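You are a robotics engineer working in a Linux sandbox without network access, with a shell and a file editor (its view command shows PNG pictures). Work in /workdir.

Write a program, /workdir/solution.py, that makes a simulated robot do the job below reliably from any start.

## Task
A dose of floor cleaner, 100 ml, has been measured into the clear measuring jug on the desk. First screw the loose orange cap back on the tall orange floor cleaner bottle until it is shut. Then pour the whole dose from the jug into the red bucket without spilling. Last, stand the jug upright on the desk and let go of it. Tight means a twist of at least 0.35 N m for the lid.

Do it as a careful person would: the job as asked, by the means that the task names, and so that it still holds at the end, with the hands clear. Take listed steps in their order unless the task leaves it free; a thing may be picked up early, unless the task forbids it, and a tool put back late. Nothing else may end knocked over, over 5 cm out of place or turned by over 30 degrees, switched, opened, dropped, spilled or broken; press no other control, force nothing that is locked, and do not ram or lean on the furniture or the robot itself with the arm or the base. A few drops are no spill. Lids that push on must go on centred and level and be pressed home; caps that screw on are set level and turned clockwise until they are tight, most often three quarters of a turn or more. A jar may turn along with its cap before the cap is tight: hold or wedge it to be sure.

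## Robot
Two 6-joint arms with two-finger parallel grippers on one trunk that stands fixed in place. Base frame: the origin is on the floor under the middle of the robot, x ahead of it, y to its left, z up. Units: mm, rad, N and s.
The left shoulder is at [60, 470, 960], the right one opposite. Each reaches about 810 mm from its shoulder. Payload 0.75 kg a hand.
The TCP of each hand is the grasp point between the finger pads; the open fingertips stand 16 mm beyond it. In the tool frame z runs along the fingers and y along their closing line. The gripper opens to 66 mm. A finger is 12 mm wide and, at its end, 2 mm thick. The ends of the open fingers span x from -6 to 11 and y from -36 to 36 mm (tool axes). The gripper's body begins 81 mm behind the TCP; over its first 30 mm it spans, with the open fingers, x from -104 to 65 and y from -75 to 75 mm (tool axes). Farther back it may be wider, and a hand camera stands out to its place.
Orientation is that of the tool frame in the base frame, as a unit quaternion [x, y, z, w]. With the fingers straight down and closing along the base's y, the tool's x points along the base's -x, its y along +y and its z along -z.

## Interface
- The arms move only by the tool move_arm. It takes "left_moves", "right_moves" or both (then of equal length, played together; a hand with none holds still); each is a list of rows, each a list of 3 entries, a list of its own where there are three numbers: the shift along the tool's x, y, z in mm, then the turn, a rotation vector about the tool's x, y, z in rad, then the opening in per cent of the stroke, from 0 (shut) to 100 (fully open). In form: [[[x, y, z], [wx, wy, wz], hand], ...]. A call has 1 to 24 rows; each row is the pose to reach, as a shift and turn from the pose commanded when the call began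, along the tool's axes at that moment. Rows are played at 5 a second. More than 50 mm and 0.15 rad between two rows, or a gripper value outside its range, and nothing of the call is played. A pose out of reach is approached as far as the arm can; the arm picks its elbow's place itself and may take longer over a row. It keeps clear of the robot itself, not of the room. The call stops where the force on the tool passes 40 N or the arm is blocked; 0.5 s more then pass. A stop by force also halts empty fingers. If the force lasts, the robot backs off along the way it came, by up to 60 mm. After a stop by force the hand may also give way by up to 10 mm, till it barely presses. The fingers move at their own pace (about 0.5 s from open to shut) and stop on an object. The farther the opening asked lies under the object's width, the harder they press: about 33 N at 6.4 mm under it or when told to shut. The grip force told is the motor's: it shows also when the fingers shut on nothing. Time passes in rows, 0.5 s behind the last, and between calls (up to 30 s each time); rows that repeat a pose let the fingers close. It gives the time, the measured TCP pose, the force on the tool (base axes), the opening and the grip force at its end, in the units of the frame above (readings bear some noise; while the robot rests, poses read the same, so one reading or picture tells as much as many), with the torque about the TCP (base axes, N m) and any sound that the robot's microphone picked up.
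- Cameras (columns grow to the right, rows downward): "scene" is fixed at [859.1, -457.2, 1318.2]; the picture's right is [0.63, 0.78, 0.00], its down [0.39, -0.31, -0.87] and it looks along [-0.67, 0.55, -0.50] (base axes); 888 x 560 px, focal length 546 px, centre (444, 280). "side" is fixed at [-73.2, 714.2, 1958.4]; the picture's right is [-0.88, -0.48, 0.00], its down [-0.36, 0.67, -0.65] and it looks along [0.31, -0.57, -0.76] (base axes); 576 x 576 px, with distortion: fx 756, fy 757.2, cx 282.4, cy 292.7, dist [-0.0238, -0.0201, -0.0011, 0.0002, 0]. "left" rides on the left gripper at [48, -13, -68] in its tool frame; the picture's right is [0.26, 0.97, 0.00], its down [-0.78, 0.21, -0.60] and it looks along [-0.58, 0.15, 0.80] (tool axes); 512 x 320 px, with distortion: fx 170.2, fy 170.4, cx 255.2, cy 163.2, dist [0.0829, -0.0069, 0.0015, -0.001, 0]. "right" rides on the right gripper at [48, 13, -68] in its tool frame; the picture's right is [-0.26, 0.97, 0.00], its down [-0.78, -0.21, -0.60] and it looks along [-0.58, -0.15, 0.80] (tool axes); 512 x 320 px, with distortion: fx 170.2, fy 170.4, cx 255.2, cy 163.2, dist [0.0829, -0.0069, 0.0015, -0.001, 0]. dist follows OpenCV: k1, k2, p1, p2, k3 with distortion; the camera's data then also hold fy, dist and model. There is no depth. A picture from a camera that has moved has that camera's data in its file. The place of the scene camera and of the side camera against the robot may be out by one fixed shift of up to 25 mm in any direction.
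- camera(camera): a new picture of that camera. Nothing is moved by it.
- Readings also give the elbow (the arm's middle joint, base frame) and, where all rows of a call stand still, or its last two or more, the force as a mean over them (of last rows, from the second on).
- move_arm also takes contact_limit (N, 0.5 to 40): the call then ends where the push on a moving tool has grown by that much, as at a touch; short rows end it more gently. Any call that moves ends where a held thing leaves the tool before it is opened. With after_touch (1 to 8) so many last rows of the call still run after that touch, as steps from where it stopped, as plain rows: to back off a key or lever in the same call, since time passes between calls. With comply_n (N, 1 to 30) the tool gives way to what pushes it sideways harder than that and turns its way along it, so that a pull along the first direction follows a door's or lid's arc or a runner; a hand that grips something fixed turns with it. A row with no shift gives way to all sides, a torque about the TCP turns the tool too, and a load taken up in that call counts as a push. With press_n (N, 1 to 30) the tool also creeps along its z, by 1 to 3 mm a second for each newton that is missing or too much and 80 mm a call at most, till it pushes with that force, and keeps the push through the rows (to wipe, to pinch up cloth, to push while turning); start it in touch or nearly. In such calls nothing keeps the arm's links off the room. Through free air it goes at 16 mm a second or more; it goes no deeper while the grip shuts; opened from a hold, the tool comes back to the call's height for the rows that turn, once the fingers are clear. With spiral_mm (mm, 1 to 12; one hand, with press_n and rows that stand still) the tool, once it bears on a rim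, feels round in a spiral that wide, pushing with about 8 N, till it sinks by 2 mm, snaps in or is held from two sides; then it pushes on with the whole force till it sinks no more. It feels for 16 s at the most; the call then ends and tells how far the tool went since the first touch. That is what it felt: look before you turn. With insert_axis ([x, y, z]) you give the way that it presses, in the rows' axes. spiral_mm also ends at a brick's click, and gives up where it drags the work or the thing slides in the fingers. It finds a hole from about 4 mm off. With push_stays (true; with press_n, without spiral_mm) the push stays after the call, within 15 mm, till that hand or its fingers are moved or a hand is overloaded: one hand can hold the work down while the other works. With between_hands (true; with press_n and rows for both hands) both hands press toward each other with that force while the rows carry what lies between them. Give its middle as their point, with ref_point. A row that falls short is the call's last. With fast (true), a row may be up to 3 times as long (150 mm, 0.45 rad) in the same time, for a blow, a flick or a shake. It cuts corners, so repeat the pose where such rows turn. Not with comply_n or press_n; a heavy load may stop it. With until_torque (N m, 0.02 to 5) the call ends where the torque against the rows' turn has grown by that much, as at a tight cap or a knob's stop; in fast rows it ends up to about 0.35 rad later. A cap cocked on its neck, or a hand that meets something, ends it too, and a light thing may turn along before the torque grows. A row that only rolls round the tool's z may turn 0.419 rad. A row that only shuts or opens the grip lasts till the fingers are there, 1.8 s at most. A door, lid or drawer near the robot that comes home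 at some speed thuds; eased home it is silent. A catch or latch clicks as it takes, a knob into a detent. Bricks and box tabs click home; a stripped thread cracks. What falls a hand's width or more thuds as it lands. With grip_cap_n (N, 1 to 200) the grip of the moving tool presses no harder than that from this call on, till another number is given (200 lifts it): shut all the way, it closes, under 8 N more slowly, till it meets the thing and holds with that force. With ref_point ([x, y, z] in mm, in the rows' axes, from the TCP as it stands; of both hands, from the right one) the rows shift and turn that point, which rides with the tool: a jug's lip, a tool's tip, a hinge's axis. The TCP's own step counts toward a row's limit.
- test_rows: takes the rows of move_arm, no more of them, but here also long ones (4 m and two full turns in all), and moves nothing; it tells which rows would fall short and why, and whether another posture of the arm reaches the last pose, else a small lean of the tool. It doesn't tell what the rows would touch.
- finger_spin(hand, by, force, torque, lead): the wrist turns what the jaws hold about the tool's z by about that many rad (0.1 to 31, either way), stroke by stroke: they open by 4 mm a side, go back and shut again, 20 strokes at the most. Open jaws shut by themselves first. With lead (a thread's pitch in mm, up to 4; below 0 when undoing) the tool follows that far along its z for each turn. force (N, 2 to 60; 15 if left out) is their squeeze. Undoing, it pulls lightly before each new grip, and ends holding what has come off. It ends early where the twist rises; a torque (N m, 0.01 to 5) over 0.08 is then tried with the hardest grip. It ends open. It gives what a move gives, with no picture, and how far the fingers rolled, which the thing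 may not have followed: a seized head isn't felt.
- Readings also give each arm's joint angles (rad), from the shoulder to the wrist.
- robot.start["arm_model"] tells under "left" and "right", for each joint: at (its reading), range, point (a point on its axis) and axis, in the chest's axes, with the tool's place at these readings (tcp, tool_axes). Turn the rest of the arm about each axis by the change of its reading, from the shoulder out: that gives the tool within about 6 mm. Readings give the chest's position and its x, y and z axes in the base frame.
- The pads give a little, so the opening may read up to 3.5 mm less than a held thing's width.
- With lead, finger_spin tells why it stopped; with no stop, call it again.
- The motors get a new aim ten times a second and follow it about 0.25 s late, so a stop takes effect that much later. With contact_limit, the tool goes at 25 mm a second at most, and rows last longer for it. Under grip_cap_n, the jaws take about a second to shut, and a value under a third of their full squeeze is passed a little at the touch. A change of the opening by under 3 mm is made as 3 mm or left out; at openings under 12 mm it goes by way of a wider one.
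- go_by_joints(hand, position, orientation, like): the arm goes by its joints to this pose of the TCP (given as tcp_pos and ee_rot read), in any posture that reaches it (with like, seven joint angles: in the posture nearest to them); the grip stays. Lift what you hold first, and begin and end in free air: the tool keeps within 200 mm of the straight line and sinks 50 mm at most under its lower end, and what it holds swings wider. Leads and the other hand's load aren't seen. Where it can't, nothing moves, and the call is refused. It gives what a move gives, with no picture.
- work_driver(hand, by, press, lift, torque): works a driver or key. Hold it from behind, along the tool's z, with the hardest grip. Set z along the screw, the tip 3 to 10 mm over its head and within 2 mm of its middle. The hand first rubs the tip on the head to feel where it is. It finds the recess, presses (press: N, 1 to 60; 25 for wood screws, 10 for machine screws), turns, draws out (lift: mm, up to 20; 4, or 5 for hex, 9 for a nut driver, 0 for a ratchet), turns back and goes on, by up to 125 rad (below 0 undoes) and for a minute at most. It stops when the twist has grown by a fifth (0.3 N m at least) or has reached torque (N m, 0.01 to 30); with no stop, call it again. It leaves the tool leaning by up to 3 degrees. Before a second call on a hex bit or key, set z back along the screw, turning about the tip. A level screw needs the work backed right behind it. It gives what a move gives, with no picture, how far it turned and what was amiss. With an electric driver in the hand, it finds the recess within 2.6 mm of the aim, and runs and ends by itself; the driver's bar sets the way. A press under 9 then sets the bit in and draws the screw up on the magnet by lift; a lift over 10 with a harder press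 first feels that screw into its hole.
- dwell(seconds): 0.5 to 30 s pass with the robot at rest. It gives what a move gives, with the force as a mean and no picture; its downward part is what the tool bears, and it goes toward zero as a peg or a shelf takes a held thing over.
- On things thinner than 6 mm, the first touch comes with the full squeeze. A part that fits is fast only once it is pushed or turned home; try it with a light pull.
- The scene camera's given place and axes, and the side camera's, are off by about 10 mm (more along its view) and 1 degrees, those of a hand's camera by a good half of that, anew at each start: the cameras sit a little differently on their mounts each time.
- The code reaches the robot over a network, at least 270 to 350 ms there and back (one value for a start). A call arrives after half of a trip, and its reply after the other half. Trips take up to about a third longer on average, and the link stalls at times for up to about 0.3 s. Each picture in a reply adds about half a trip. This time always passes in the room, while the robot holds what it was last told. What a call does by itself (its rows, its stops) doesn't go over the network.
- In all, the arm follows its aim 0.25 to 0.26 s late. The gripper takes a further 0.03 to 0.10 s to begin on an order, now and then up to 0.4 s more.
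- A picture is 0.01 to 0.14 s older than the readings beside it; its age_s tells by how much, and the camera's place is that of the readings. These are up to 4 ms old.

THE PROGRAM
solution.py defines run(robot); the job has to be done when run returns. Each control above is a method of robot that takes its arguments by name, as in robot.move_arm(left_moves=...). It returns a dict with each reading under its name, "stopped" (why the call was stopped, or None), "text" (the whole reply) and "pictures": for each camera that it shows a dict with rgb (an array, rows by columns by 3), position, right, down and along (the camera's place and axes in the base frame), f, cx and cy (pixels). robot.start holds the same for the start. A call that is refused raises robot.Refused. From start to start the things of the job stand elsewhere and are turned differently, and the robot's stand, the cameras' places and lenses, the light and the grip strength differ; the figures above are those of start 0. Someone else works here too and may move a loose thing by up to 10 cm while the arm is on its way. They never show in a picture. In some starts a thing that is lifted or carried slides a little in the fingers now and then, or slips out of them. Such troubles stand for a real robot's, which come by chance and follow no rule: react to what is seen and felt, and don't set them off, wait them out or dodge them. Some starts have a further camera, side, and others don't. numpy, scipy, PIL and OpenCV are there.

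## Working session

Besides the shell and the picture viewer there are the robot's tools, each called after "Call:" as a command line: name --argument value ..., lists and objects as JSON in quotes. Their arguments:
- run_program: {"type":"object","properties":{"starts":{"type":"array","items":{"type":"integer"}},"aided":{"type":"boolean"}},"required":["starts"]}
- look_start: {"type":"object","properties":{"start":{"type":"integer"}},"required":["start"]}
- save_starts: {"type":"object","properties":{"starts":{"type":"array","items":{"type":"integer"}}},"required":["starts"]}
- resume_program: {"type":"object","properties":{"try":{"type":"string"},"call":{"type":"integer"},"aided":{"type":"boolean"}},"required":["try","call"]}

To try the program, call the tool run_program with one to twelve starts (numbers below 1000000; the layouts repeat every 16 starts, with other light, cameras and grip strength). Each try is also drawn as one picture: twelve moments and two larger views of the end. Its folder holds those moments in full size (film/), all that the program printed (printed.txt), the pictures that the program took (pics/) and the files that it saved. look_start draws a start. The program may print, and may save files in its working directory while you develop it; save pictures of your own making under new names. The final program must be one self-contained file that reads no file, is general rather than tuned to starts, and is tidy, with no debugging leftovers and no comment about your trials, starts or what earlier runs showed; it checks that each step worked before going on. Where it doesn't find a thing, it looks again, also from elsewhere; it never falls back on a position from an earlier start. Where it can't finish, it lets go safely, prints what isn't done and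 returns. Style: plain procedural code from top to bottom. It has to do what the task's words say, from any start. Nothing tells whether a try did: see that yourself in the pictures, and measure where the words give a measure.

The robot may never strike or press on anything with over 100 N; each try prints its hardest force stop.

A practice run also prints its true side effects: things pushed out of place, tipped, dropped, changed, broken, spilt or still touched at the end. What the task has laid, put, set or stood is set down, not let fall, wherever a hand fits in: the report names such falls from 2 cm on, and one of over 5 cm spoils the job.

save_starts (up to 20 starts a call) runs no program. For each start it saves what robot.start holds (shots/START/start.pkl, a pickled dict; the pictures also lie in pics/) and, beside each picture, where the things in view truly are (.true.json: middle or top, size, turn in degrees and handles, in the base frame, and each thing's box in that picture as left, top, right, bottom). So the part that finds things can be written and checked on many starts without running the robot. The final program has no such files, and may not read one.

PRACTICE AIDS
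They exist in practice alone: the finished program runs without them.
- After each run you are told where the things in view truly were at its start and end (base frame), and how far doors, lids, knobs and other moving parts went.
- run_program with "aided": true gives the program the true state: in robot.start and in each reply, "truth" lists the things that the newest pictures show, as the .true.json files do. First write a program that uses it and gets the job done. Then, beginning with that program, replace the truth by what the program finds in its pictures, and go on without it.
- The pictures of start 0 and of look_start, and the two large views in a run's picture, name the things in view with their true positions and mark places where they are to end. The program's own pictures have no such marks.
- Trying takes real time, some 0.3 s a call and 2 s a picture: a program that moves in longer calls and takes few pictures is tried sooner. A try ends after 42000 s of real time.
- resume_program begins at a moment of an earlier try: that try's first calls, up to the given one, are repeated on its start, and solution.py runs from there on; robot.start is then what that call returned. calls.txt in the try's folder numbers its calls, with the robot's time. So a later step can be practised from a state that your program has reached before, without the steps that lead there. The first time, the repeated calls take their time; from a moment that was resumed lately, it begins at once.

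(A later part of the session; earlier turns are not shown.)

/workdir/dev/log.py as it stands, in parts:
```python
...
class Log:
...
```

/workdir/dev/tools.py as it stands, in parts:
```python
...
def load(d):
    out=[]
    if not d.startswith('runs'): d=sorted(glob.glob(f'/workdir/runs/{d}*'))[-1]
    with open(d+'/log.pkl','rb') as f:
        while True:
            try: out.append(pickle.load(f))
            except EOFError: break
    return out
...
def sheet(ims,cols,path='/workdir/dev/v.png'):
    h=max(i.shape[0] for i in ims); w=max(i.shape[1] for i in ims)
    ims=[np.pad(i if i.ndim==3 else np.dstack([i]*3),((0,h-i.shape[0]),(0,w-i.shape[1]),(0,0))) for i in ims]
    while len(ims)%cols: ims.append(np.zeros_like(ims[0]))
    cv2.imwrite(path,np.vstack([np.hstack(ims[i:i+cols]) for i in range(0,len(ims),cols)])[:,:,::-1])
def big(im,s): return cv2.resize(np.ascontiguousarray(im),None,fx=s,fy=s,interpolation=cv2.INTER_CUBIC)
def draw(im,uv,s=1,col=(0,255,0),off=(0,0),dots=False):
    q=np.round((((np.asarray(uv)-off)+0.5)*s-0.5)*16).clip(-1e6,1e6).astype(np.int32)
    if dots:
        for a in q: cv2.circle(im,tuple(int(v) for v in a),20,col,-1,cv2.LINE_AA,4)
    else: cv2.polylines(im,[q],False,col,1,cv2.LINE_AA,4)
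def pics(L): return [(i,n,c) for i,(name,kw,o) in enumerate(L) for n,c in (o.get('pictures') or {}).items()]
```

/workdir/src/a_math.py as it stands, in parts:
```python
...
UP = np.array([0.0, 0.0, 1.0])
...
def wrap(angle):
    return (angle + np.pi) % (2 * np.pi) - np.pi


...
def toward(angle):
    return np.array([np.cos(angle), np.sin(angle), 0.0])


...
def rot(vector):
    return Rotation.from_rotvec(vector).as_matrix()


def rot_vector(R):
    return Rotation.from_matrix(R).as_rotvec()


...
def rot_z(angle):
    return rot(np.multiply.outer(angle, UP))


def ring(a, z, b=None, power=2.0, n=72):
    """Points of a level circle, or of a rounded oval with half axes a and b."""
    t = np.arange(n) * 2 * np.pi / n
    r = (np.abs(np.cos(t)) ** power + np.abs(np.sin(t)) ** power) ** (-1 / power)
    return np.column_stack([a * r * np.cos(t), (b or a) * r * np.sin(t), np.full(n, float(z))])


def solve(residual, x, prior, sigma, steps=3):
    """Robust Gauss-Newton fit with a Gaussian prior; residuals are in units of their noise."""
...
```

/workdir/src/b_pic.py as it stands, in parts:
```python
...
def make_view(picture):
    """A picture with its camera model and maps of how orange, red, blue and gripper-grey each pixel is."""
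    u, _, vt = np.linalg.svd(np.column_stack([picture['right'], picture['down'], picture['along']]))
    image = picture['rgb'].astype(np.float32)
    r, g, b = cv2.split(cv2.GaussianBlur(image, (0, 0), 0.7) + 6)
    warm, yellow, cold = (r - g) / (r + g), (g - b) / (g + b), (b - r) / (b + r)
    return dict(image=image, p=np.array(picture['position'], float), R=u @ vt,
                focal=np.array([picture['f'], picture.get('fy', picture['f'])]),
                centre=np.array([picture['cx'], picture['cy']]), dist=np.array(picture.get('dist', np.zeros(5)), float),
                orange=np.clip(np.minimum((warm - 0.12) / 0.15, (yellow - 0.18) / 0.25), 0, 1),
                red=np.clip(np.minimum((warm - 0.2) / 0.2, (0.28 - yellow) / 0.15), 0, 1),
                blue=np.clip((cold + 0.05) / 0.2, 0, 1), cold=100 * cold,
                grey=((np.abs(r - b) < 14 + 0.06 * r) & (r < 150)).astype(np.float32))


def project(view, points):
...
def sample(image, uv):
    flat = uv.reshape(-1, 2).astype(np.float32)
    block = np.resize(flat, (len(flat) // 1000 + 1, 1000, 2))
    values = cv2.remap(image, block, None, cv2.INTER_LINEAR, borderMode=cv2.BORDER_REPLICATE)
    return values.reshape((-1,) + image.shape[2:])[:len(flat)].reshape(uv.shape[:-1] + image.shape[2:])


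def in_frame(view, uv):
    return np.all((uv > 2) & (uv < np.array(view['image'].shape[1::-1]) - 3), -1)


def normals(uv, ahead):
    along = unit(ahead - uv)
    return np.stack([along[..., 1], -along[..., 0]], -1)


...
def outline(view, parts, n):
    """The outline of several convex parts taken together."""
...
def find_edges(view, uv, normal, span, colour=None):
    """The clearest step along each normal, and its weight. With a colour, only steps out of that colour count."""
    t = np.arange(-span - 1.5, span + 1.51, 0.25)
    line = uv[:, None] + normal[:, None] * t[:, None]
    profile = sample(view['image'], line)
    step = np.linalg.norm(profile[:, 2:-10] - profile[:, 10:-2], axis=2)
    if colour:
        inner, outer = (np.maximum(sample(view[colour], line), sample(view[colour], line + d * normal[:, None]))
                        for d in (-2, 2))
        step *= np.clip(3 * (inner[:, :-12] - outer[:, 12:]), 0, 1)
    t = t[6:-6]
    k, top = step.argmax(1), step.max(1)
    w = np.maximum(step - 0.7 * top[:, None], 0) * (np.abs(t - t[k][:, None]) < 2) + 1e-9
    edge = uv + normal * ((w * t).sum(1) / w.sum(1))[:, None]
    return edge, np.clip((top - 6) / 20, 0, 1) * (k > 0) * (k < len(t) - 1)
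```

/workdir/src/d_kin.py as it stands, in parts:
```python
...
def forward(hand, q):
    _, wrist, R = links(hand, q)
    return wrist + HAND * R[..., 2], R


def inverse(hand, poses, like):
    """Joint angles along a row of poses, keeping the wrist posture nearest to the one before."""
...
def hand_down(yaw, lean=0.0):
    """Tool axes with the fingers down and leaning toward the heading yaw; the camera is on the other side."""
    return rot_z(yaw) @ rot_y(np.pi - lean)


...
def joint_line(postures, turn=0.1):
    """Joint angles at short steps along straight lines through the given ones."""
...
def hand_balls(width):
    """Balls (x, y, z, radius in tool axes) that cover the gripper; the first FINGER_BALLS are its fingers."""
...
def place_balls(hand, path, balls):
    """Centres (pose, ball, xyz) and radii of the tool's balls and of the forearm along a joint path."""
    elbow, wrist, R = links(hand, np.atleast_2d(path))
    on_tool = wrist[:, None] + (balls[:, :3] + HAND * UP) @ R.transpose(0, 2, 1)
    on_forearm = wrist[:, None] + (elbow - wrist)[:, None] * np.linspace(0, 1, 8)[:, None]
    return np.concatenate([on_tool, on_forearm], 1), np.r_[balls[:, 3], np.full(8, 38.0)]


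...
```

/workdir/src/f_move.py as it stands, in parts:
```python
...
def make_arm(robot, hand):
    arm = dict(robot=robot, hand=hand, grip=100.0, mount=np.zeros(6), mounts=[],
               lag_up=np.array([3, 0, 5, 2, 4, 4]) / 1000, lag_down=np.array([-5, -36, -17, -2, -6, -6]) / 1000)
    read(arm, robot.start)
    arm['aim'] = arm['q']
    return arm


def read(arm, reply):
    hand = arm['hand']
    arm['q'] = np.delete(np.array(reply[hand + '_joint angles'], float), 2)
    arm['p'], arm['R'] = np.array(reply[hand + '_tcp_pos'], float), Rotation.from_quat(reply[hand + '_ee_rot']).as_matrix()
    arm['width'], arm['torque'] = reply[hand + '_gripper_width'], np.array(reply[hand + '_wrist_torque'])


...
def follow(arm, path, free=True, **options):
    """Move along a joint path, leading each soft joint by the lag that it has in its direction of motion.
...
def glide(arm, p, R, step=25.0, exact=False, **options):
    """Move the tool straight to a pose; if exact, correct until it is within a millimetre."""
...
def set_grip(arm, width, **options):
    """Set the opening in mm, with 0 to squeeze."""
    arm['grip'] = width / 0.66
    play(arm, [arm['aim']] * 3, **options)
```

Call:
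run_program --starts '[1]' --aided true

```text
start 1: the program crashed; ended at 151 s after 108 calls; force stops 3, the hardest at 40 N; side effects: none; picture: runs/011_start1/film.png
truly, at the start (base frame, mm): cleaner bottle middle [357.0, -79.0, 854.0], turned 162.0 degrees; measuring jug middle [345.0, 40.0, 802.0], turned 180.0 degrees; bucket middle [414.0, 252.0, 862.0], turned -179.0 degrees; office desk top [400.0, 80.0, 730.0], turned -90.0 degrees; bucket handle middle [411.0, 376.0, 968.0], turned to 93.0 degrees (shut 93.0, open -93.0); keyboard print key middle [431.0, -474.0, 746.0], slid to -0.0 (shut 0.0, open 2.0); keyboard mail key middle [428.0, -526.0, 746.0], slid to -0.0 (shut 0.0, open 2.0); keyboard save key middle [435.0, -422.0, 746.0], slid to -0.0 (shut 0.0, open 2.0); keyboard m key middle [457.0, -477.0, 746.0], slid to -0.0 (shut 0.0, open 2.0); keyboard n key middle [458.0, -458.0, 746.0], slid to -0.0 (shut 0.0, open 2.0); keyboard back key middle [455.0, -506.0, 746.0], slid to -0.0 (shut 0.0, open 2.0); keyboard b key middle [460.0, -439.0, 746.0], slid to -0.0 (shut 0.0, open 2.0); keyboard enter key middle [453.0, -534.0, 746.0], slid to -0.0 (shut 0.0, open 2.0); keyboard v key middle [461.0, -420.0, 746.0], slid to -0.0 (shut 0.0, open 2.0); keyboard space key middle [438.0, -370.0, 746.0], slid to -0.0 (shut 0.0, open 2.0); keyboard c key middle [462.0, -401.0, 746.0], slid to -0.0 (shut 0.0, open 2.0)
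truly, at the end (base frame, mm): cleaner bottle middle [357.0, -79.0, 854.0], turned 162.0 degrees; measuring jug middle [345.0, 40.0, 802.0], turned 180.0 degrees; bucket middle [414.0, 252.0, 862.0], turned -179.0 degrees; office desk top [400.0, 80.0, 730.0], turned -90.0 degrees; lid middle [361.0, -77.0, 984.0], turned 19.0 degrees; printer scan key middle [607.0, -62.0, 922.0], slid to -0.0 (shut 0.0, open 2.0); printer copy key middle [607.0, -26.0, 922.0], slid to -0.0 (shut 0.0, open 2.0); printer power key middle [607.0, 10.0, 922.0], slid to -0.0 (shut 0.0, open 2.0); ink hatch middle [696.0, -35.0, 936.0], turned to -0.0 degrees (shut 0.0, open 95.0); printer output flap middle [586.0, 135.0, 814.0], turned to 0.0 degrees (shut 0.0, open 90.0); keyboard space key middle [438.0, -370.0, 746.0], slid to -0.0 (shut 0.0, open 2.0); keyboard z key middle [465.0, -363.0, 746.0], slid to -0.0 (shut 0.0, open 2.0); keyboard a key middle [484.0, -360.0, 746.0], slid to -0.0 (shut 0.0, open 2.0); keyboard q key middle [504.0, -358.0, 746.0], slid to -0.0 (shut 0.0, open 2.0); keyboard x key middle [464.0, -382.0, 746.0], slid to -0.0 (shut 0.0, open 2.0); keyboard s key middle [483.0, -379.0, 746.0], slid to -0.0 (shut 0.0, open 2.0)
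truly, parts that move: bucket handle turns from 93 (shut) to -93 (open) degrees: 93 at the start, 93 to 93 on the way, 93 at the end; keyboard print key slides from 0 (shut) to 2 (open) mm: -0 at the start, -0 to -0 on the way, -0 at the end; keyboard mail key slides from 0 (shut) to 2 (open) mm: -0 at the start, -0 to -0 on the way, -0 at the end; keyboard save key slides from 0 (shut) to 2 (open) mm: -0 at the start, -0 to -0 on the way, -0 at the end; keyboard m key slides from 0 (shut) to 2 (open) mm: -0 at the start, -0 to -0 on the way, -0 at the end; keyboard n key slides from 0 (shut) to 2 (open) mm: -0 at the start, -0 to -0 on the way, -0 at the end; keyboard back key slides from 0 (shut) to 2 (open) mm: -0 at the start, -0 to -0 on the way, -0 at the end; keyboard b key slides from 0 (shut) to 2 (open) mm: -0 at the start, -0 to -0 on the way, -0 at the end
0, 1003.0] 20.0 2 [990.0, 1015.0]
  ! 68 ['stopped in row 8 (right hand): the force on the tool passed its limit at 40 N (the readings are from after the stop); the commanded pose is now the measured one']
[0, 6] #68 p [   0.3    6.  1002. ] q [-0.    1.54  0.63] F [-0.9 -1.  -2.1] T [ 0.28 -0.21 -0.02] w 37.8
set cleaner bottle [357.0, -79.0, 854.0] 162.0 0 [730.0, 978.0]
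set lid [360.0, -72.0, 990.0] 20.0 0 [978.0, 1002.0]
hover lid [366.0, -79.0, 1000.0] 20.0 3 [986.0, 1013.0]
[6, 0] #76 p [   6.    -0.1 1001.9] q [0.   1.52 0.61] F [11.5 14.2 20.5] T [-0.58  0.51 -0.01] w 37.8
set cleaner bottle [357.0, -79.0, 854.0] 162.0 0 [730.0, 978.0]
set lid [366.0, -78.0, 990.0] 20.0 0 [978.0, 1002.0]
hover lid [358.0, -76.0, 1004.0] 20.0 3 [991.0, 1017.0]
  ! 87 ['stopped in row 10 (right hand): the force on the tool passed its limit at 40 N (the readings are from after the stop); the commanded pose is now the measured one']
[0, 3] #87 p [   0.4    2.1 1001.8] q [-0.    1.52  0.62] F [ 3.   3.3 -0.9] T [ 0.27 -0.16 -0.02] w 37.8
set cleaner bottle [357.0, -79.0, 854.0] 162.0 0 [730.0, 978.0]
set lid [360.0, -76.0, 990.0] 20.0 0 [978.0, 1002.0]
hover lid [358.0, -80.0, 1001.0] 20.0 3 [987.0, 1014.0]
[0, 0] #96 p [  -0.2   -0.3 1002. ] q [0.   1.51 0.61] F [ 9.4 12.9 21.3] T [-0.63  0.47  0.  ] w 37.8
set cleaner bottle [357.0, -79.0, 854.0] 162.0 0 [730.0, 978.0]
set lid [359.0, -78.0, 990.0] 20.0 0 [978.0, 1002.0]
open cleaner bottle [357.0, -79.0, 854.0] 162.0 0 [730.0, 978.0]
open lid [361.0, -77.0, 984.0] 19.0 18 [966.0, 1001.0]
open cleaner bottle [357.0, -79.0, 854.0] 162.0 0 [730.0, 978.0]
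open lid [361.0, -77.0, 984.0] 19.0 18 [966.0, 1001.0]
  ! 106 ['left hand out of reach, approached as far as the arm can: row 3 (row 3: the arm would meet the other arm; short by 5.0 mm and 0.017 rad)']
high #107 p [ 67.02  31.25 283.6 ] q [ 0.82  0.16 -0.5 ] F [-5.3  6.8 -2.3] T [-0.28 -0.09  0.31] w 65.9
[ 1.48  0.46  1.47  1.51 -1.16 -1.22]
Traceback (most recent call last):
  File "solution.py", line 387, in run
    glide(B, pre, Rh, exact=True); show('pre', B, pre); robot.camera(camera='left')
    ~~~~~^^^^^^^^^^^^^^^^^^^^^^^^
  File "solution.py", line 326, in glide
    raise Failed('a pose is out of reach')
<run_path>.Failed: a pose is out of reach
```

```bash
cd /workdir; cut -c1-230 runs/011_start1/printed.txt | head -22
```

```text
996 995.6 | 993 993.2 | 990 993.3 | 987 992.7 | 
hover lid [360.0, -70.0, 1001.0] 20.0 1 [989.0, 1014.0]
  ! 62 ['stopped in row 11 (right hand): the force on the tool passed its limit at 40 N (the readings are from after the stop); the commanded pose is now the measured one']
[0, 9] #62 p [   0.9    9.  1003.2] q [0.   1.51 0.63] F [3.2 4.1 2.8] T [ 0.02 -0.11  0.01] w 37.6
set cleaner bottle [357.0, -78.0, 854.0] 162.0 0 [730.0, 978.0]
set lid [361.0, -68.0, 991.0] 20.0 3 [978.0, 1004.0]
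hover lid [359.0, -73.0, 1003.0] 20.0 2 [990.0, 1015.0]
  ! 68 ['stopped in row 8 (right hand): the force on the tool passed its limit at 40 N (the readings are from after the stop); the commanded pose is now the measured one']
[0, 6] #68 p [   0.3    6.  1002. ] q [-0.    1.54  0.63] F [-0.9 -1.  -2.1] T [ 0.28 -0.21 -0.02] w 37.8
set cleaner bottle [357.0, -79.0, 854.0] 162.0 0 [730.0, 978.0]
set lid [360.0, -72.0, 990.0] 20.0 0 [978.0, 1002.0]
hover lid [366.0, -79.0, 1000.0] 20.0 3 [986.0, 1013.0]
[6, 0] #76 p [   6.    -0.1 1001.9] q [0.   1.52 0.61] F [11.5 14.2 20.5] T [-0.58  0.51 -0.01] w 37.8
set cleaner bottle [357.0, -79.0, 854.0] 162.0 0 [730.0, 978.0]
set lid [366.0, -78.0, 990.0] 20.0 0 [978.0, 1002.0]
hover lid [358.0, -76.0, 1004.0] 20.0 3 [991.0, 1017.0]
  ! 87 ['stopped in row 10 (right hand): the force on the tool passed its limit at 40 N (the readings are from after the stop); the commanded pose is now the measured one']
[0, 3] #87 p [   0.4    2.1 1001.8] q [-0.    1.52  0.62] F [ 3.   3.3 -0.9] T [ 0.27 -0.16 -0.02] w 37.8
set cleaner bottle [357.0, -79.0, 854.0] 162.0 0 [730.0, 978.0]
set lid [360.0, -76.0, 990.0] 20.0 0 [978.0, 1002.0]
hover lid [358.0, -80.0, 1001.0] 20.0 3 [987.0, 1014.0]
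[0, 0] #96 p [  -0.2   -0.3 1002. ] q [0.   1.51 0.61] F [ 9.4 12.9 21.3] T [-0.63  0.47  0.  ] w 37.8
```

```bash
cd /workdir
cat > /tmp/a.py <<'E'
import sys; sys.path.insert(0,'/workdir/dev')
from tools import *
old={}; exec(open('/workdir/dev/vis0.py').read()+open('/workdir/dev/mot.py').read(),old)
exec(open('/workdir/src/a_math.py').read()+open('/workdir/src/b_pic.py').read())
L=load('011'); P=[(i,c) for i,n,c in pics(L) if n=='right' and i>0]
print([i for i,c in P])
m,g=old['fit_mount']([old['make_view'](c) for i,c in P[:7]],'right'); print(m,g)
V=[old['true_view'](make_view(c),'right',m) for i,c in P]
C=[]
for v in V[:7]:
    x=np.array([359.3,-78.2,965.])
    for span in (8,5,3,2,2):
        u=project(v,ring(16.9,0)+x); n=normals(u,np.roll(u,-1,0)); e,w=find_edges(v,u,n,span)
        x=solve(lambda x:((project(v,ring(16.9,0)+x)-e)*n).sum(1)*w/.3,x,x,[10,10,10])
    print(v['p'],x); C.append((v['p'],x))
A=np.vstack([np.c_[np.eye(3),-(x-p)] for p,x in C]); b=np.concatenate([p for p,x in C]); s=np.linalg.lstsq(A,b,rcond=None)[0]; print(s,16.9*s[3],(A@s-b).reshape(-1,3))
ims=[big(V[k]['image'].astype(np.uint8)[0:200,160:360],1.9) for k in (6,7,9,10,15,17,18,19)]
sheet(ims,4)
E
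python3 /tmp/a.py
```

```text
[4, 7, 12, 17, 22, 27, 32, 42, 50, 60, 63, 66, 69, 74, 77, 82, 88, 93, 97, 99, 104]
[-3.29  3.27 -0.07 -0.   -0.   -0.  ] 0.9166666666666666
[ 313.19  -75.71 1168.26] [361.11 -79.82 963.4 ]
[ 312.86  -76.9  1117.95] [359.51 -79.58 965.39]
[ 312.07  -38.1  1121.78] [356.98 -79.54 965.66]
[ 311.99 -115.31 1117.47] [361.97 -79.77 964.17]
[ 341.79  -76.01 1117.58] [359.45 -77.91 963.67]
[ 311.87  -77.2  1087.87] [359.04 -79.62 965.83]
[ 313.29  -76.21 1072.38] [358.23 -79.19 966.04]
[358.7  -79.3  967.56   0.98] 16.597395420650052 [[-1.55  0.45  0.5 ]
 [ 0.03  0.24 -0.56]
 [ 2.52 -0.5  -0.9 ]
 [-2.37  1.11  0.65]
 [-0.43 -1.42  1.14]
 [ 0.51  0.28 -0.45]
 [ 1.28 -0.16 -0.38]]
```

View /workdir/dev/v.png

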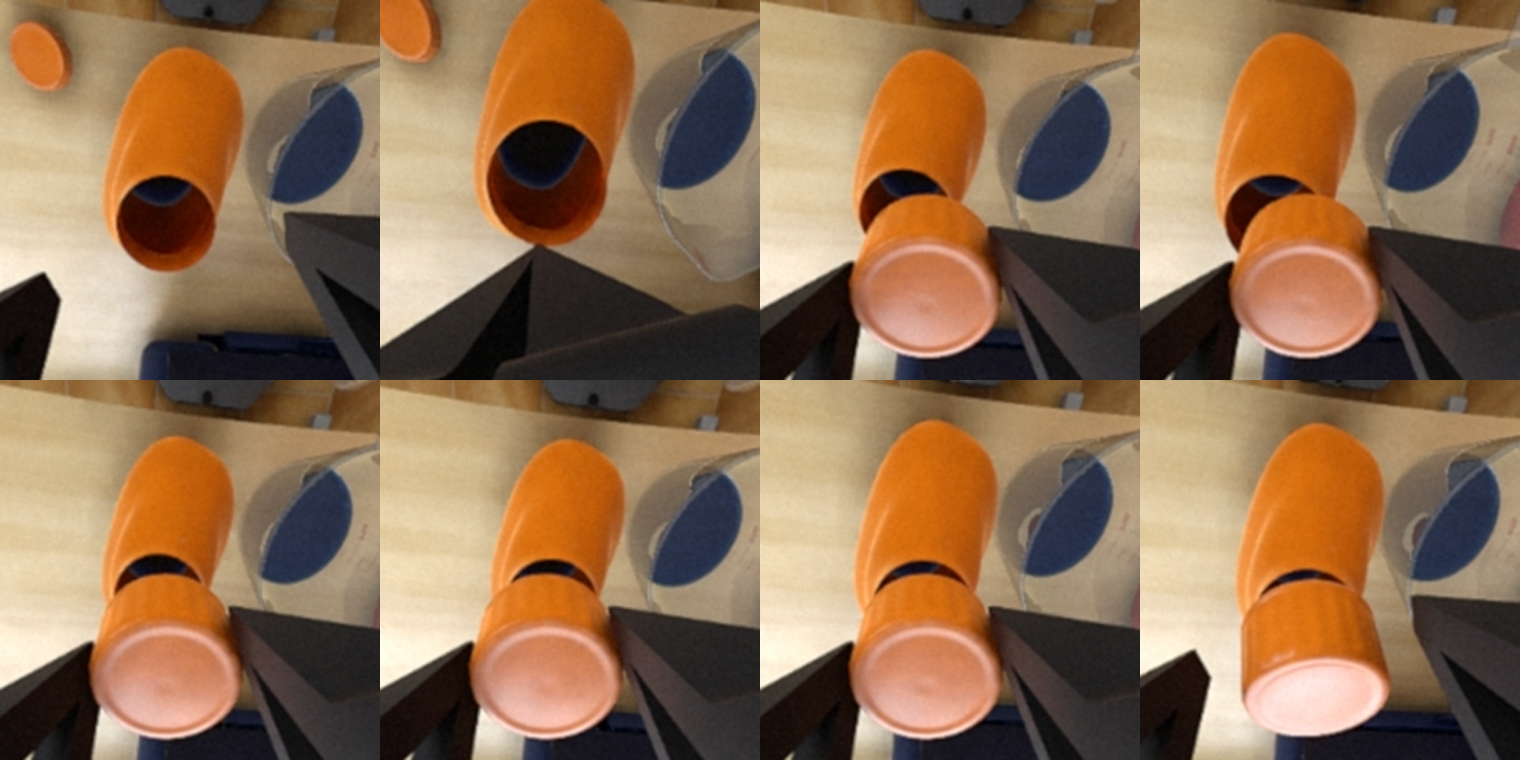

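```bash
cd /workdir
cat > /tmp/a.py <<'E'
import sys; sys.path.insert(0,'/workdir/dev')
from tools import *
exec(''.join(open('/workdir/src/'+f).read() for f in ('a_math.py','d_kin.py')))
L=load('011'); o=L[106][2]; print([l for l in o['text'].split('\n') if 'reach' in l])
ql,qr=(np.delete(o[h+'_joint angles'],2) for h in ('left','right'))
a,ra=place_balls('left',ql,hand_balls(66)); b,rb=place_balls('right',qr,hand_balls(60))
D=np.linalg.norm(a[0][:,None]-b[0],axis=2)-ra[:,None]-rb; i,j=np.unravel_index(D.argmin(),D.shape); print(D.min(),i,j,a[0][i],b[0][j],o['left_tcp_pos'])
print([k for k in L[0][2] if 'left' not in k and 'right' not in k]); print(L[0][2]['arm_model'].keys(), L[0][2]['arm_model']['left'].keys())
E
python3 /tmp/a.py
cat > dev/e10.py <<'E'
def run(robot):
    robot = Log(robot)
    A = make_arm(robot, 'right'); B = make_arm(robot, 'left')
    follow(B, joint_line([B['q'], inverse('left', [([280, 400, 1150], hand_down(0))], B['q'])[0]]))
    m = np.array([330., -140, 1230])
    follow(A, joint_line([A['q'], inverse('right', [([250, -300, 1200], hand_down(0))], A['q'])[0]]))
    m = np.array([300., -140, 1150])
    for flip in (0, 1):
        az = np.radians(-45)
        for yaw in (0, 1.57, -1.57):
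            glide(A, m, hand_down(az + np.pi / 2 + yaw)); set_grip(A, 38)
            for el in (0, 15):
                Rh = hand_down(az, np.radians(90 - el)) @ rot_z(np.pi * flip); out = []
                q = inverse('left', [(m - [0, 0, 40] - 170 * Rh[:, 2], Rh)], np.array([0, 0, 1, 0, -1, 0]))[0]
                follow(B, joint_line([B['q'], q]))
                p0, R0 = forward('left', B['aim'])
                for dz in (30, 45, 60, 75):
                    goal = A['p'] - [0, 0, dz]
                    rows = [[((goal - d * Rh[:, 2] - p0) @ R0).tolist(), rot_vector(R0.T @ Rh).tolist(), 100.] for d in (120, 60, 30, 20, 10, 0)]
                    t = robot.test_rows(left_moves=rows)['text']
                    qq = inverse('left', [(goal, Rh)], B['q'])
                    a, ra = place_balls('left', qq, hand_balls(66)); b, rb = place_balls('right', A['q'], hand_balls(38))
                    D = np.linalg.norm(a[0][:, None] - b[0], axis=2) - ra[:, None] - rb
                    print(flip, yaw, el, dz, round(D.min()), np.array(np.unravel_index(D.argmin(), D.shape)), t[:150].replace('\n', ' '))
E
cat src/a_math.py src/b_pic.py src/d_kin.py src/f_move.py dev/log.py dev/e10.py > solution.py
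```

```text
['left hand out of reach, approached as far as the arm can: row 3 (row 3: the arm would meet the other arm; short by 5.0 mm and 0.017 rad)']
-3.66482319142208 0 22 [ 337.46  -45.79 1220.56] [ 360.92  -78.07 1214.75] [364.2, -21.9, 1215.0]
['stopped', 'text', 't', 'chest position', 'chest axes', 'truth', 'pictures', 'arm_model']
dict_keys(['left', 'right']) dict_keys(['at', 'range', 'point', 'axis', 'slides', 'tcp', 'tool_axes'])
```

Call:
run_program --starts '[1]'

```text
start 1: the program ran to its end; ended at 118 s after 78 calls; force stops 0; side effects: none; picture: runs/012_start1/film.png
truly, at the start (base frame, mm): cleaner bottle middle [357.0, -79.0, 854.0], turned 162.0 degrees; measuring jug middle [345.0, 40.0, 802.0], turned 180.0 degrees; bucket middle [414.0, 252.0, 862.0], turned -179.0 degrees; office desk top [400.0, 80.0, 730.0], turned -90.0 degrees; bucket handle middle [411.0, 376.0, 968.0], turned to 93.0 degrees (shut 93.0, open -93.0); keyboard print key middle [431.0, -474.0, 746.0], slid to -0.0 (shut 0.0, open 2.0); keyboard mail key middle [428.0, -526.0, 746.0], slid to -0.0 (shut 0.0, open 2.0); keyboard save key middle [435.0, -422.0, 746.0], slid to -0.0 (shut 0.0, open 2.0); keyboard m key middle [457.0, -477.0, 746.0], slid to -0.0 (shut 0.0, open 2.0); keyboard n key middle [458.0, -458.0, 746.0], slid to -0.0 (shut 0.0, open 2.0); keyboard back key middle [455.0, -506.0, 746.0], slid to -0.0 (shut 0.0, open 2.0); keyboard b key middle [460.0, -439.0, 746.0], slid to -0.0 (shut 0.0, open 2.0); keyboard enter key middle [453.0, -534.0, 746.0], slid to -0.0 (shut 0.0, open 2.0); keyboard v key middle [461.0, -420.0, 746.0], slid to -0.0 (shut 0.0, open 2.0); keyboard space key middle [438.0, -370.0, 746.0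], slid to -0.0 (shut 0.0, open 2.0); keyboard c key middle [462.0, -401.0, 746.0], slid to -0.0 (shut 0.0, open 2.0)
truly, at the end (base frame, mm): cleaner bottle middle [357.0, -79.0, 854.0], turned 162.0 degrees; measuring jug middle [345.0, 40.0, 802.0], turned 180.0 degrees; bucket middle [414.0, 252.0, 862.0], turned -179.0 degrees; office desk top [400.0, 80.0, 730.0], turned -90.0 degrees; printer scan key middle [607.0, -62.0, 922.0], slid to -0.0 (shut 0.0, open 2.0); printer copy key middle [607.0, -26.0, 922.0], slid to -0.0 (shut 0.0, open 2.0); lid middle [320.0, -180.0, 742.0], turned -90.0 degrees; printer power key middle [607.0, 10.0, 922.0], slid to -0.0 (shut 0.0, open 2.0)
truly, parts that move: bucket handle turns from 93 (shut) to -93 (open) degrees: 93 at the start, 93 to 93 on the way, 93 at the end; keyboard print key slides from 0 (shut) to 2 (open) mm: -0 at the start, -0 to -0 on the way, -0 at the end; keyboard mail key slides from 0 (shut) to 2 (open) mm: -0 at the start, -0 to -0 on the way, -0 at the end; keyboard save key slides from 0 (shut) to 2 (open) mm: -0 at the start, -0 to -0 on the way, -0 at the end; keyboard m key slides from 0 (shut) to 2 (open) mm: -0 at the start, -0 to -0 on the way, -0 at the end; keyboard n key slides from 0 (shut) to 2 (open) mm: -0 at the start, -0 to -0 on the way, -0 at the end; keyboard back key slides from 0 (shut) to 2 (open) mm: -0 at the start, -0 to -0 on the way, -0 at the end; keyboard b key slides from 0 (shut) to 2 (open) mm: -0 at the start, -0 to -0 on the way, -0 at the end
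0 0 0 30 14 [18 13] every row is in reach
0 0 0 45 23 [18 13] every row is in reach
0 0 0 60 33 [18 13] every row is in reach
0 0 0 75 43 [18  7] every row is in reach
0 0 15 30 -20 [18 13] every row is in reach
0 0 15 45 -15 [18 13] every row is in reach
0 0 15 60 -6 [18 13] every row is in reach
0 0 15 75 6 [18 13] every row is in reach
0 1.57 0 30 5 [18 18] every row is in reach
0 1.57 0 45 19 [18 18] every row is in reach
0 1.57 0 60 33 [18 18] every row is in reach
0 1.57 0 75 47 [18 18] every row is in reach
0 1.57 15 30 -29 [18 18] every row is in reach
0 1.57 15 45 -14 [18 18] every row is in reach
0 1.57 15 60 0 [18 18] every row is in reach
0 1.57 15 75 15 [18 18] every row is in reach
0 -1.57 0 30 12 [3 1] every row is in reach
0 -1.57 0 45 25 [3 1] every row is in reach
0 -1.57 0 60 36 [7 1] every row is in reach
0 -1.57 0 75 46 [18 17] every row is in reach
0 -1.57 15 30 -8 [18 16] every row is in reach
0 -1.57 15 45 -7 [18 17] every row is in reach
0 -1.57 15 60 -1 [18 17] every row is in reach
0 -1.57 15 75 8 [18 17] every row is in reach
1 0 0 30 17 [17  5] every row is in reach
1 0 0 45 22 [17  5] every row is in reach
1 0 0 60 27 [17  3] every row is in reach
1 0 0 75 34 [17  3] every row is in reach
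1 0 15 30 -2 [16 11] every row is in reach
1 0 15 45 0 [17  5] every row is in reach
1 0 15 60 6 [17  5] every row is in reach
1 0 15 75 11 [17  3] every row is in reach
1 1.57 0 30 11 [3 1] every row is in reach
1 1.57 0 45 22 [3 1] every row is in reach
1 1.57 0 60 35 [3 1] every row is in reach
1 1.57 0 75 49 [5 1] every row is in reach
1 1.57 15 30 9 [3 1] every row is in reach
1 1.57 15 45 19 [3 1] every row is in reach
1 1.57 15 60 30 [17  7] every row is in reach
1 1.57 15 75 36 [17  7] every row is in reach
1 -1.57 0 30 8 [2 1] every row is in reach
1 -1.57 0 45 20 [2 1] every row is in reach
1 -1.57 0 60 33 [4 1] every row is in reach
1 -1.57 0 75 45 [4 1] every row is in reach
1 -1.57 15 30 5 [17 16] every row is in reach
1 -1.57 15 45 16 [4 1] every row is in reach
1 -1.57 15 60 25 [4 1] every row is in reach
1 -1.57 15 75 33 [17  2] every row is in reach
```

```bash
cd /workdir; python3 - <<'E'
s=open('src/b_pic.py').read()
s=s.replace("""orange, red, blue and gripper-grey each pixel is""","""orange, red and blue each pixel is""")
s=s.replace("""cold=100 * cold,
                grey=((np.abs(r - b) < 14 + 0.06 * r) & (r < 150)).astype(np.float32))""","""warm=np.clip((warm - 0.06) / 0.2, 0, 1),
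                haze=np.log(b + 20) - 0.6 * np.log(r + 20), clear=np.pad(np.ones_like(r)[3:-3, 3:-3], 3))""")
s=s.replace("""def in_frame(view, uv):
    return np.all((uv > 2) & (uv < np.array(view['image'].shape[1::-1]) - 3), -1)
""","""def hidden_by(view, parts, border=3):
    \"\"\"The view with whatever lies behind these convex parts marked as not clear.\"\"\"
    clear = view['clear'].copy()
    for part in parts:
        cv2.fillConvexPoly(clear, cv2.convexHull(np.round(project(view, part)).astype(np.int32)), 0.0)
    return dict(view, clear=cv2.erode(clear, np.ones((2 * border + 1,) * 2)))
""")
s=s.replace("""    return edge, np.clip((top - 6) / 20, 0, 1) * (k > 0) * (k < len(t) - 1)
""","""    clear = (sample(view['clear'], uv) > 0.9) & (sample(view['clear'], edge) > 0.9)
    return edge, np.clip((top - 6) / 20, 0, 1) * (k > 0) * (k < len(t) - 1) * clear
""")
open('src/b_pic.py','w').write(s)
E
cat > src/c_find.py <<'E'
# ---------------------------------------------------------------- finding the things

DESK = 730.0
MOUTH, NECK_TOP, CAP_HEIGHT, JUG_HEIGHT, BUCKET_HEIGHT = 234.5, 248.0, 24.0, 145.0, 265.0
BOTTLE_RINGS = [ring(a, MOUTH - depth, b, power) for depth, a, b, power in (
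    (234.5, 43.2, 25.0, 2.6), (227, 48.5, 30.0, 2.6), (83, 48.8, 30.3, 2.6), (71, 47.6, 28.6, 2.6), (56, 41.9, 25.0, 2.5),
    (37, 29.9, 21.6, 2.3), (24, 22.6, 18.4, 2.1), (12, 16.4, 16.4, 2), (0, 16.4, 16.4, 2))]
SOLIDS = dict(
    bucket=[np.vstack([ring(95, 0), ring(119, 255)]), np.vstack([ring(127, 255), ring(127, BUCKET_HEIGHT)])],
    bottle=[np.vstack(BOTTLE_RINGS[a:b]) for a, b in ((0, 6), (5, 8), (7, 9))],
    cap=[np.vstack([ring(19, 0), ring(19, 22), ring(17.5, CAP_HEIGHT)])],
    jug=[np.vstack([ring(44, 2), ring(45.5, 17)])])
COLOUR = dict(bucket='red', bottle='orange', cap='orange', jug='blue')


def standing(points, spot):
    """Points of a thing's model when it stands on the desk at spot = (x, y, turn)."""
    c, s = np.cos(spot[2]), np.sin(spot[2])
    return points @ np.array([[c, s, 0], [-s, c, 0], [0, 0, 1]]) + [spot[0], spot[1], DESK]


def solid(name, spot):
    return [standing(part, spot) for part in SOLIDS[name]]


def search(view, name, near, radius, turns, step):
    """The spot within radius of near where the thing's colour best fills its outline and ends there."""
    shifts = np.arange(-radius, radius + 1, step)
    grid = np.stack(np.meshgrid(shifts, shifts, [0.0]), -1).reshape(-1, 1, 3)
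    best = 0.0, None
    for turn in turns:
        points, normal = outline(view, solid(name, (*near[:2], turn)), 30)
        inset = normal * np.maximum(1.8, 5 * view['focal'][0] / np.linalg.norm(points - view['p'], axis=1))[:, None]
        uv = project(view, points + grid)
        clear = sample(view['clear'], uv)
        colour = view[COLOUR[name]]
        inner = (sample(colour, uv - inset) + sample(colour, uv - 2.2 * inset)) / 2
        score = (clear * (inner - sample(colour, uv + inset))).sum(1) / np.maximum(clear.sum(1), 0.6 * len(points))
        if score.max() > best[0]:
            best = score.max(), np.r_[near[:2] + grid[score.argmax(), 0, :2], turn]
    return best


def search_desk(view, name):
    """Search all of the desk that the arms can work on."""
    turns = np.arange(4) * np.pi / 4 if name == 'bottle' else [0.0]
    tiles = [np.array([x, y], float) for x in range(260, 561, 100) for y in range(-400, 401, 100)]
    score, spot = max((search(view, name, tile, 50, turns, 7) for tile in tiles), key=lambda found: found[0])
    return search_near(view, name, spot, 12) if score > 0 else (score, spot)


def search_near(view, name, spot, radius):
    turns = spot[2] + (np.arange(-4, 4) * np.pi / 8 if name == 'bottle' else np.zeros(1))
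    return search(view, name, spot, radius, turns, 3)


def levelled(view, fix):
    """The view with its camera raised by fix[0] and tipped about x and y by fix[1:]."""
    return dict(view, p=view['p'] + fix[0] * UP, R=rot([fix[1], fix[2], 0]) @ view['R'])


def edge_model(view, name, spot, open_mouth):
    """Model points of a thing's edges in this view, with their normals and the colour that ends there."""
    points, normal = outline(view, solid(name, spot), 90 if name != 'bottle' else 50)
    edges = [((points - [spot[0], spot[1], DESK]) @ rot_z(spot[2]), normal, 'warm' if name == 'cap' else COLOUR[name])]
    if name == 'bottle' and open_mouth:
        uv = project(view, standing(BOTTLE_RINGS[-1], spot))
        edges.append((BOTTLE_RINGS[-1], normals(uv, np.roll(uv, -1, 0)), None))
    return edges


def fit(view, spots, fix=np.zeros(3), doubt=(7, 0.05, 0.05), spans=(10, 7, 5, 3, 2, 2), open_mouth=True):
    """Fit the things' spots, and the camera's true height and tilt, to the edges in the picture.

    Gives the camera's fix, the spots and, for each thing, the share of its visible edges that matched."""
    names = list(spots)
    x = prior = np.concatenate([fix] + [spots[name] for name in names])
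    for span in spans:
        seen, found = levelled(view, x[:3]), []
        for k, name in enumerate(names, 1):
            for points, normal, colour in edge_model(seen, name, x[3 * k:3 * k + 3], open_mouth):
                uv = project(seen, standing(points, x[3 * k:3 * k + 3]))
                found.append((k, points, normal, *find_edges(view, uv, normal, span, colour), sample(view['clear'], uv)))

        def misses(x):
            camera = levelled(view, x[:3])
            return np.concatenate([((project(camera, standing(points, x[3 * k:3 * k + 3])) - edge) * normal).sum(1)
                                   for k, points, normal, edge, _, _ in found])

        weight = np.concatenate([f[4] for f in found])
        x = solve(lambda x: misses(x) * weight / (0.2 * span), x, prior, np.r_[doubt, [40, 40, 0.4] * len(names)])
    owner, clear = np.concatenate([np.full(len(f[1]), f[0]) for f in found]), np.concatenate([f[5] for f in found])
    matched = (np.abs(misses(x)) < 1.0) & (weight > 0)
    share = {name: matched[owner == k].sum() / max(clear[owner == k].sum(), 0.4 * np.sum(owner == k))
             for k, name in enumerate(names, 1)}
    return x[:3], {name: x[3 * k:3 * k + 3] for k, name in enumerate(names, 1)}, share


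E
cat > dev/env.py <<'E'
import sys; sys.path.insert(0,'/workdir/dev')
from tools import *
import time
for _f in sorted(glob.glob('/workdir/src/*.py')): exec(compile(open(_f).read(),_f,'exec'))
def shot(st):
    S=pickle.load(open(f'/workdir/shots/{st}/start.pkl','rb')); T={}
    for f in glob.glob(f'/workdir/shots/{st}/pics/*.true.json'):
        for t in json.load(open(f))['things']: T[t['name']]=t
    return S,spots_of(T.values())
def spots_of(ts):
    o={}
    for t in ts:
        k={'cleaner bottle':'bottle','measuring jug':'jug','bucket':'bucket','lid':'cap'}.get(t['name'])
        if k:
            o[k]=np.r_[t['centre'][:2],np.radians(t['yaw'])]
            if k=='jug': o[k][2]+=np.pi; o[k][:2]+=13*toward(o[k][2])[:2]
    return o
def overlay(view,fix,spots,s=1,box=None):
    v=levelled(view,fix); im=view['image'].astype(np.uint8); off=(0,0)
    if box is not None: im=im[box[1]:box[3],box[0]:box[2]]; off=box[:2]
    im=big(im,s)
    for n,sp in spots.items():
        for pts,nr,c in edge_model(v,n,sp,True):
            uv=project(v,standing(pts,sp)); draw(im,uv[sample(view['clear'],uv)>.5][::2],s,off=off,dots=True)
    return im
E
cat > /tmp/a.py <<'E'
exec(open('/workdir/dev/env.py').read())
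ims=[]
for st in range(16):
    S,T=shot(st); v=make_view(S['pictures']['scene']); t=time.time(); sp={}; sc={}; m=v
    for n in SOLIDS:
        s,p=search_desk(m if n in('cap','jug') else v,n); sc[n]=round(float(s),2)
        if s>0.35:
            sp[n]=p
            if n in('bucket','bottle'): m=hidden_by(m,solid(n,p))
    fix,sp,q=fit(v,sp,doubt=(15,.015,.015))
    print(st,'%.1fs'%(time.time()-t),fix*[1,57,57],*[f"{n} {sc[n]} {q.get(n,0):.2f} {np.round((sp[n]-T.get(n,0))[:2]) if n in sp else ''}" for n in SOLIDS],round(np.degrees(wrap(2*(sp['bottle'][2]-T['bottle'][2]))/2)) if 'bottle' in sp else '')
    if st in (0,1,9,12):
        c=project(v,np.array([400,40,850.])).astype(int); x0=int(np.clip(c[0]-240,0,888-480)); y0=int(np.clip(c[1]-170,0,560-340))
        ims.append(overlay(v,fix,sp,1.5,(x0,y0,x0+480,y0+340)))
sheet(ims,2)
E
python3 /tmp/a.py
```

```text
0 0.4s [-5.05 -0.54 -0.91] bucket 0.6 0.54 [ 12. -22.] bottle 0.81 0.88 [ 3. -5.] cap 0.96 0.98 [ 322. -233.] jug 0.77 0.44 [ 8. -3.] -2
1 0.3s [-13.09  -0.3   -0.7 ] bucket 0.74 0.74 [  7. -16.] bottle 0.78 0.80 [  6. -10.] cap 0.9 0.89 [ 328. -187.] jug 0.97 0.53 [ 8. -9.] 0
2 0.3s [-20.27  -1.58   0.77] bucket 0.66 0.74 [  8. -27.] bottle 0.83 0.86 [  8. -18.] cap 0.95 0.91 [ 378. -152.] jug 0.96 0.62 [  6. -21.] 2
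3 0.3s [-28.86  -1.11   0.93] bucket 0.44 0.72 [ 9. -3.] bottle 0.8 0.93 [9. 3.] cap 0.99 0.88 [ 329. -179.] jug 0.92 0.60 [12.  3.] 2
4 0.3s [-15.7   -0.65  -0.16] bucket 0.58 0.71 [-8. -1.] bottle 0.78 0.94 [-9.  5.] cap 0.91 0.93 [ 359. -127.] jug 0.6 0.09 [-5.  3.] -1
5 0.3s [ 0.7  -1.44 -0.57] bucket 0.85 0.85 [ 21. -30.] bottle 0.91 0.98 [ 17. -25.] cap 0.94 0.96 [ 337. -205.] jug 0.99 0.54 [ 17. -25.] 1
6 0.3s [-9.09 -0.    0.63] bucket 0.83 0.80 [ 21. -14.] bottle 0.87 0.93 [17. -8.] cap 0.88 0.96 [ 288. -239.] jug 0.9 0.60 [18. -8.] 1
7 0.3s [-32.6   -0.22   0.36] bucket 0.49 0.62 [ -8. -11.] bottle 0.88 0.92 [-12.  -5.] cap 0.93 0.97 [ 309. -136.] jug 0.96 0.59 [-12.  -4.] 1
8 0.3s [ 5.95 -0.44 -0.07] bucket 0.74 0.64 [  8. -37.] bottle 0.66 0.90 [  9. -31.] cap 0.92 0.93 [ 332. -163.] jug 0.93 0.54 [ 11. -32.] -1
9 0.4s [-15.62  -0.19   0.6 ] bucket 0.63 0.65 [  8. -10.] bottle 0.59 0.99 [-3. -5.] cap 0.69 0.96 [ 269. -233.] jug 0.56 0.33 [ 7. -8.] -1
10 0.3s [ 1.63  0.25 -0.86] bucket 0.83 0.70 [-27. -23.] bottle 0.73 0.85 [-29. -16.] cap 0.94 0.99 [ 291. -196.] jug 0.61 0.42 [-26. -16.] -1
11 0.3s [3.15 0.95 0.15] bucket 0.88 0.65 [ 9. 18.] bottle 0.85 0.98 [10. 24.] cap 0.97 0.96 [ 331. -156.] jug 1.0 0.00 [ 9. 21.] 2
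12 0.3s [-27.59   0.28  -0.33] bucket 0.55 0.75 [ 12. -20.] bottle 0.73 0.99 [  7. -16.] cap 0.75 0.99 [ 378. -195.] jug 0.5 0.24 [ 15. -17.] 1
13 0.3s [-32.88   0.4   -0.2 ] bucket 0.74 0.48 [ 17. -14.] bottle 0.8 1.00 [13.  1.] cap 0.88 0.97 [ 286. -228.] jug 0.93 0.71 [17. -2.] -2
14 0.3s [-36.99  -0.55   0.38] bucket 0.68 0.57 [ 22. -16.] bottle 0.92 1.00 [ 21. -12.] cap 0.96 0.92 [ 342. -144.] jug 0.98 0.02 [ 23. -15.] 1
15 0.3s [-9.79 -0.49 -0.32] bucket 0.79 0.85 [-21.   2.] bottle 0.86 0.93 [-23.   9.] cap 0.99 0.97 [ 298. -173.] jug 0.93 0.59 [-19.   9.] -2
```

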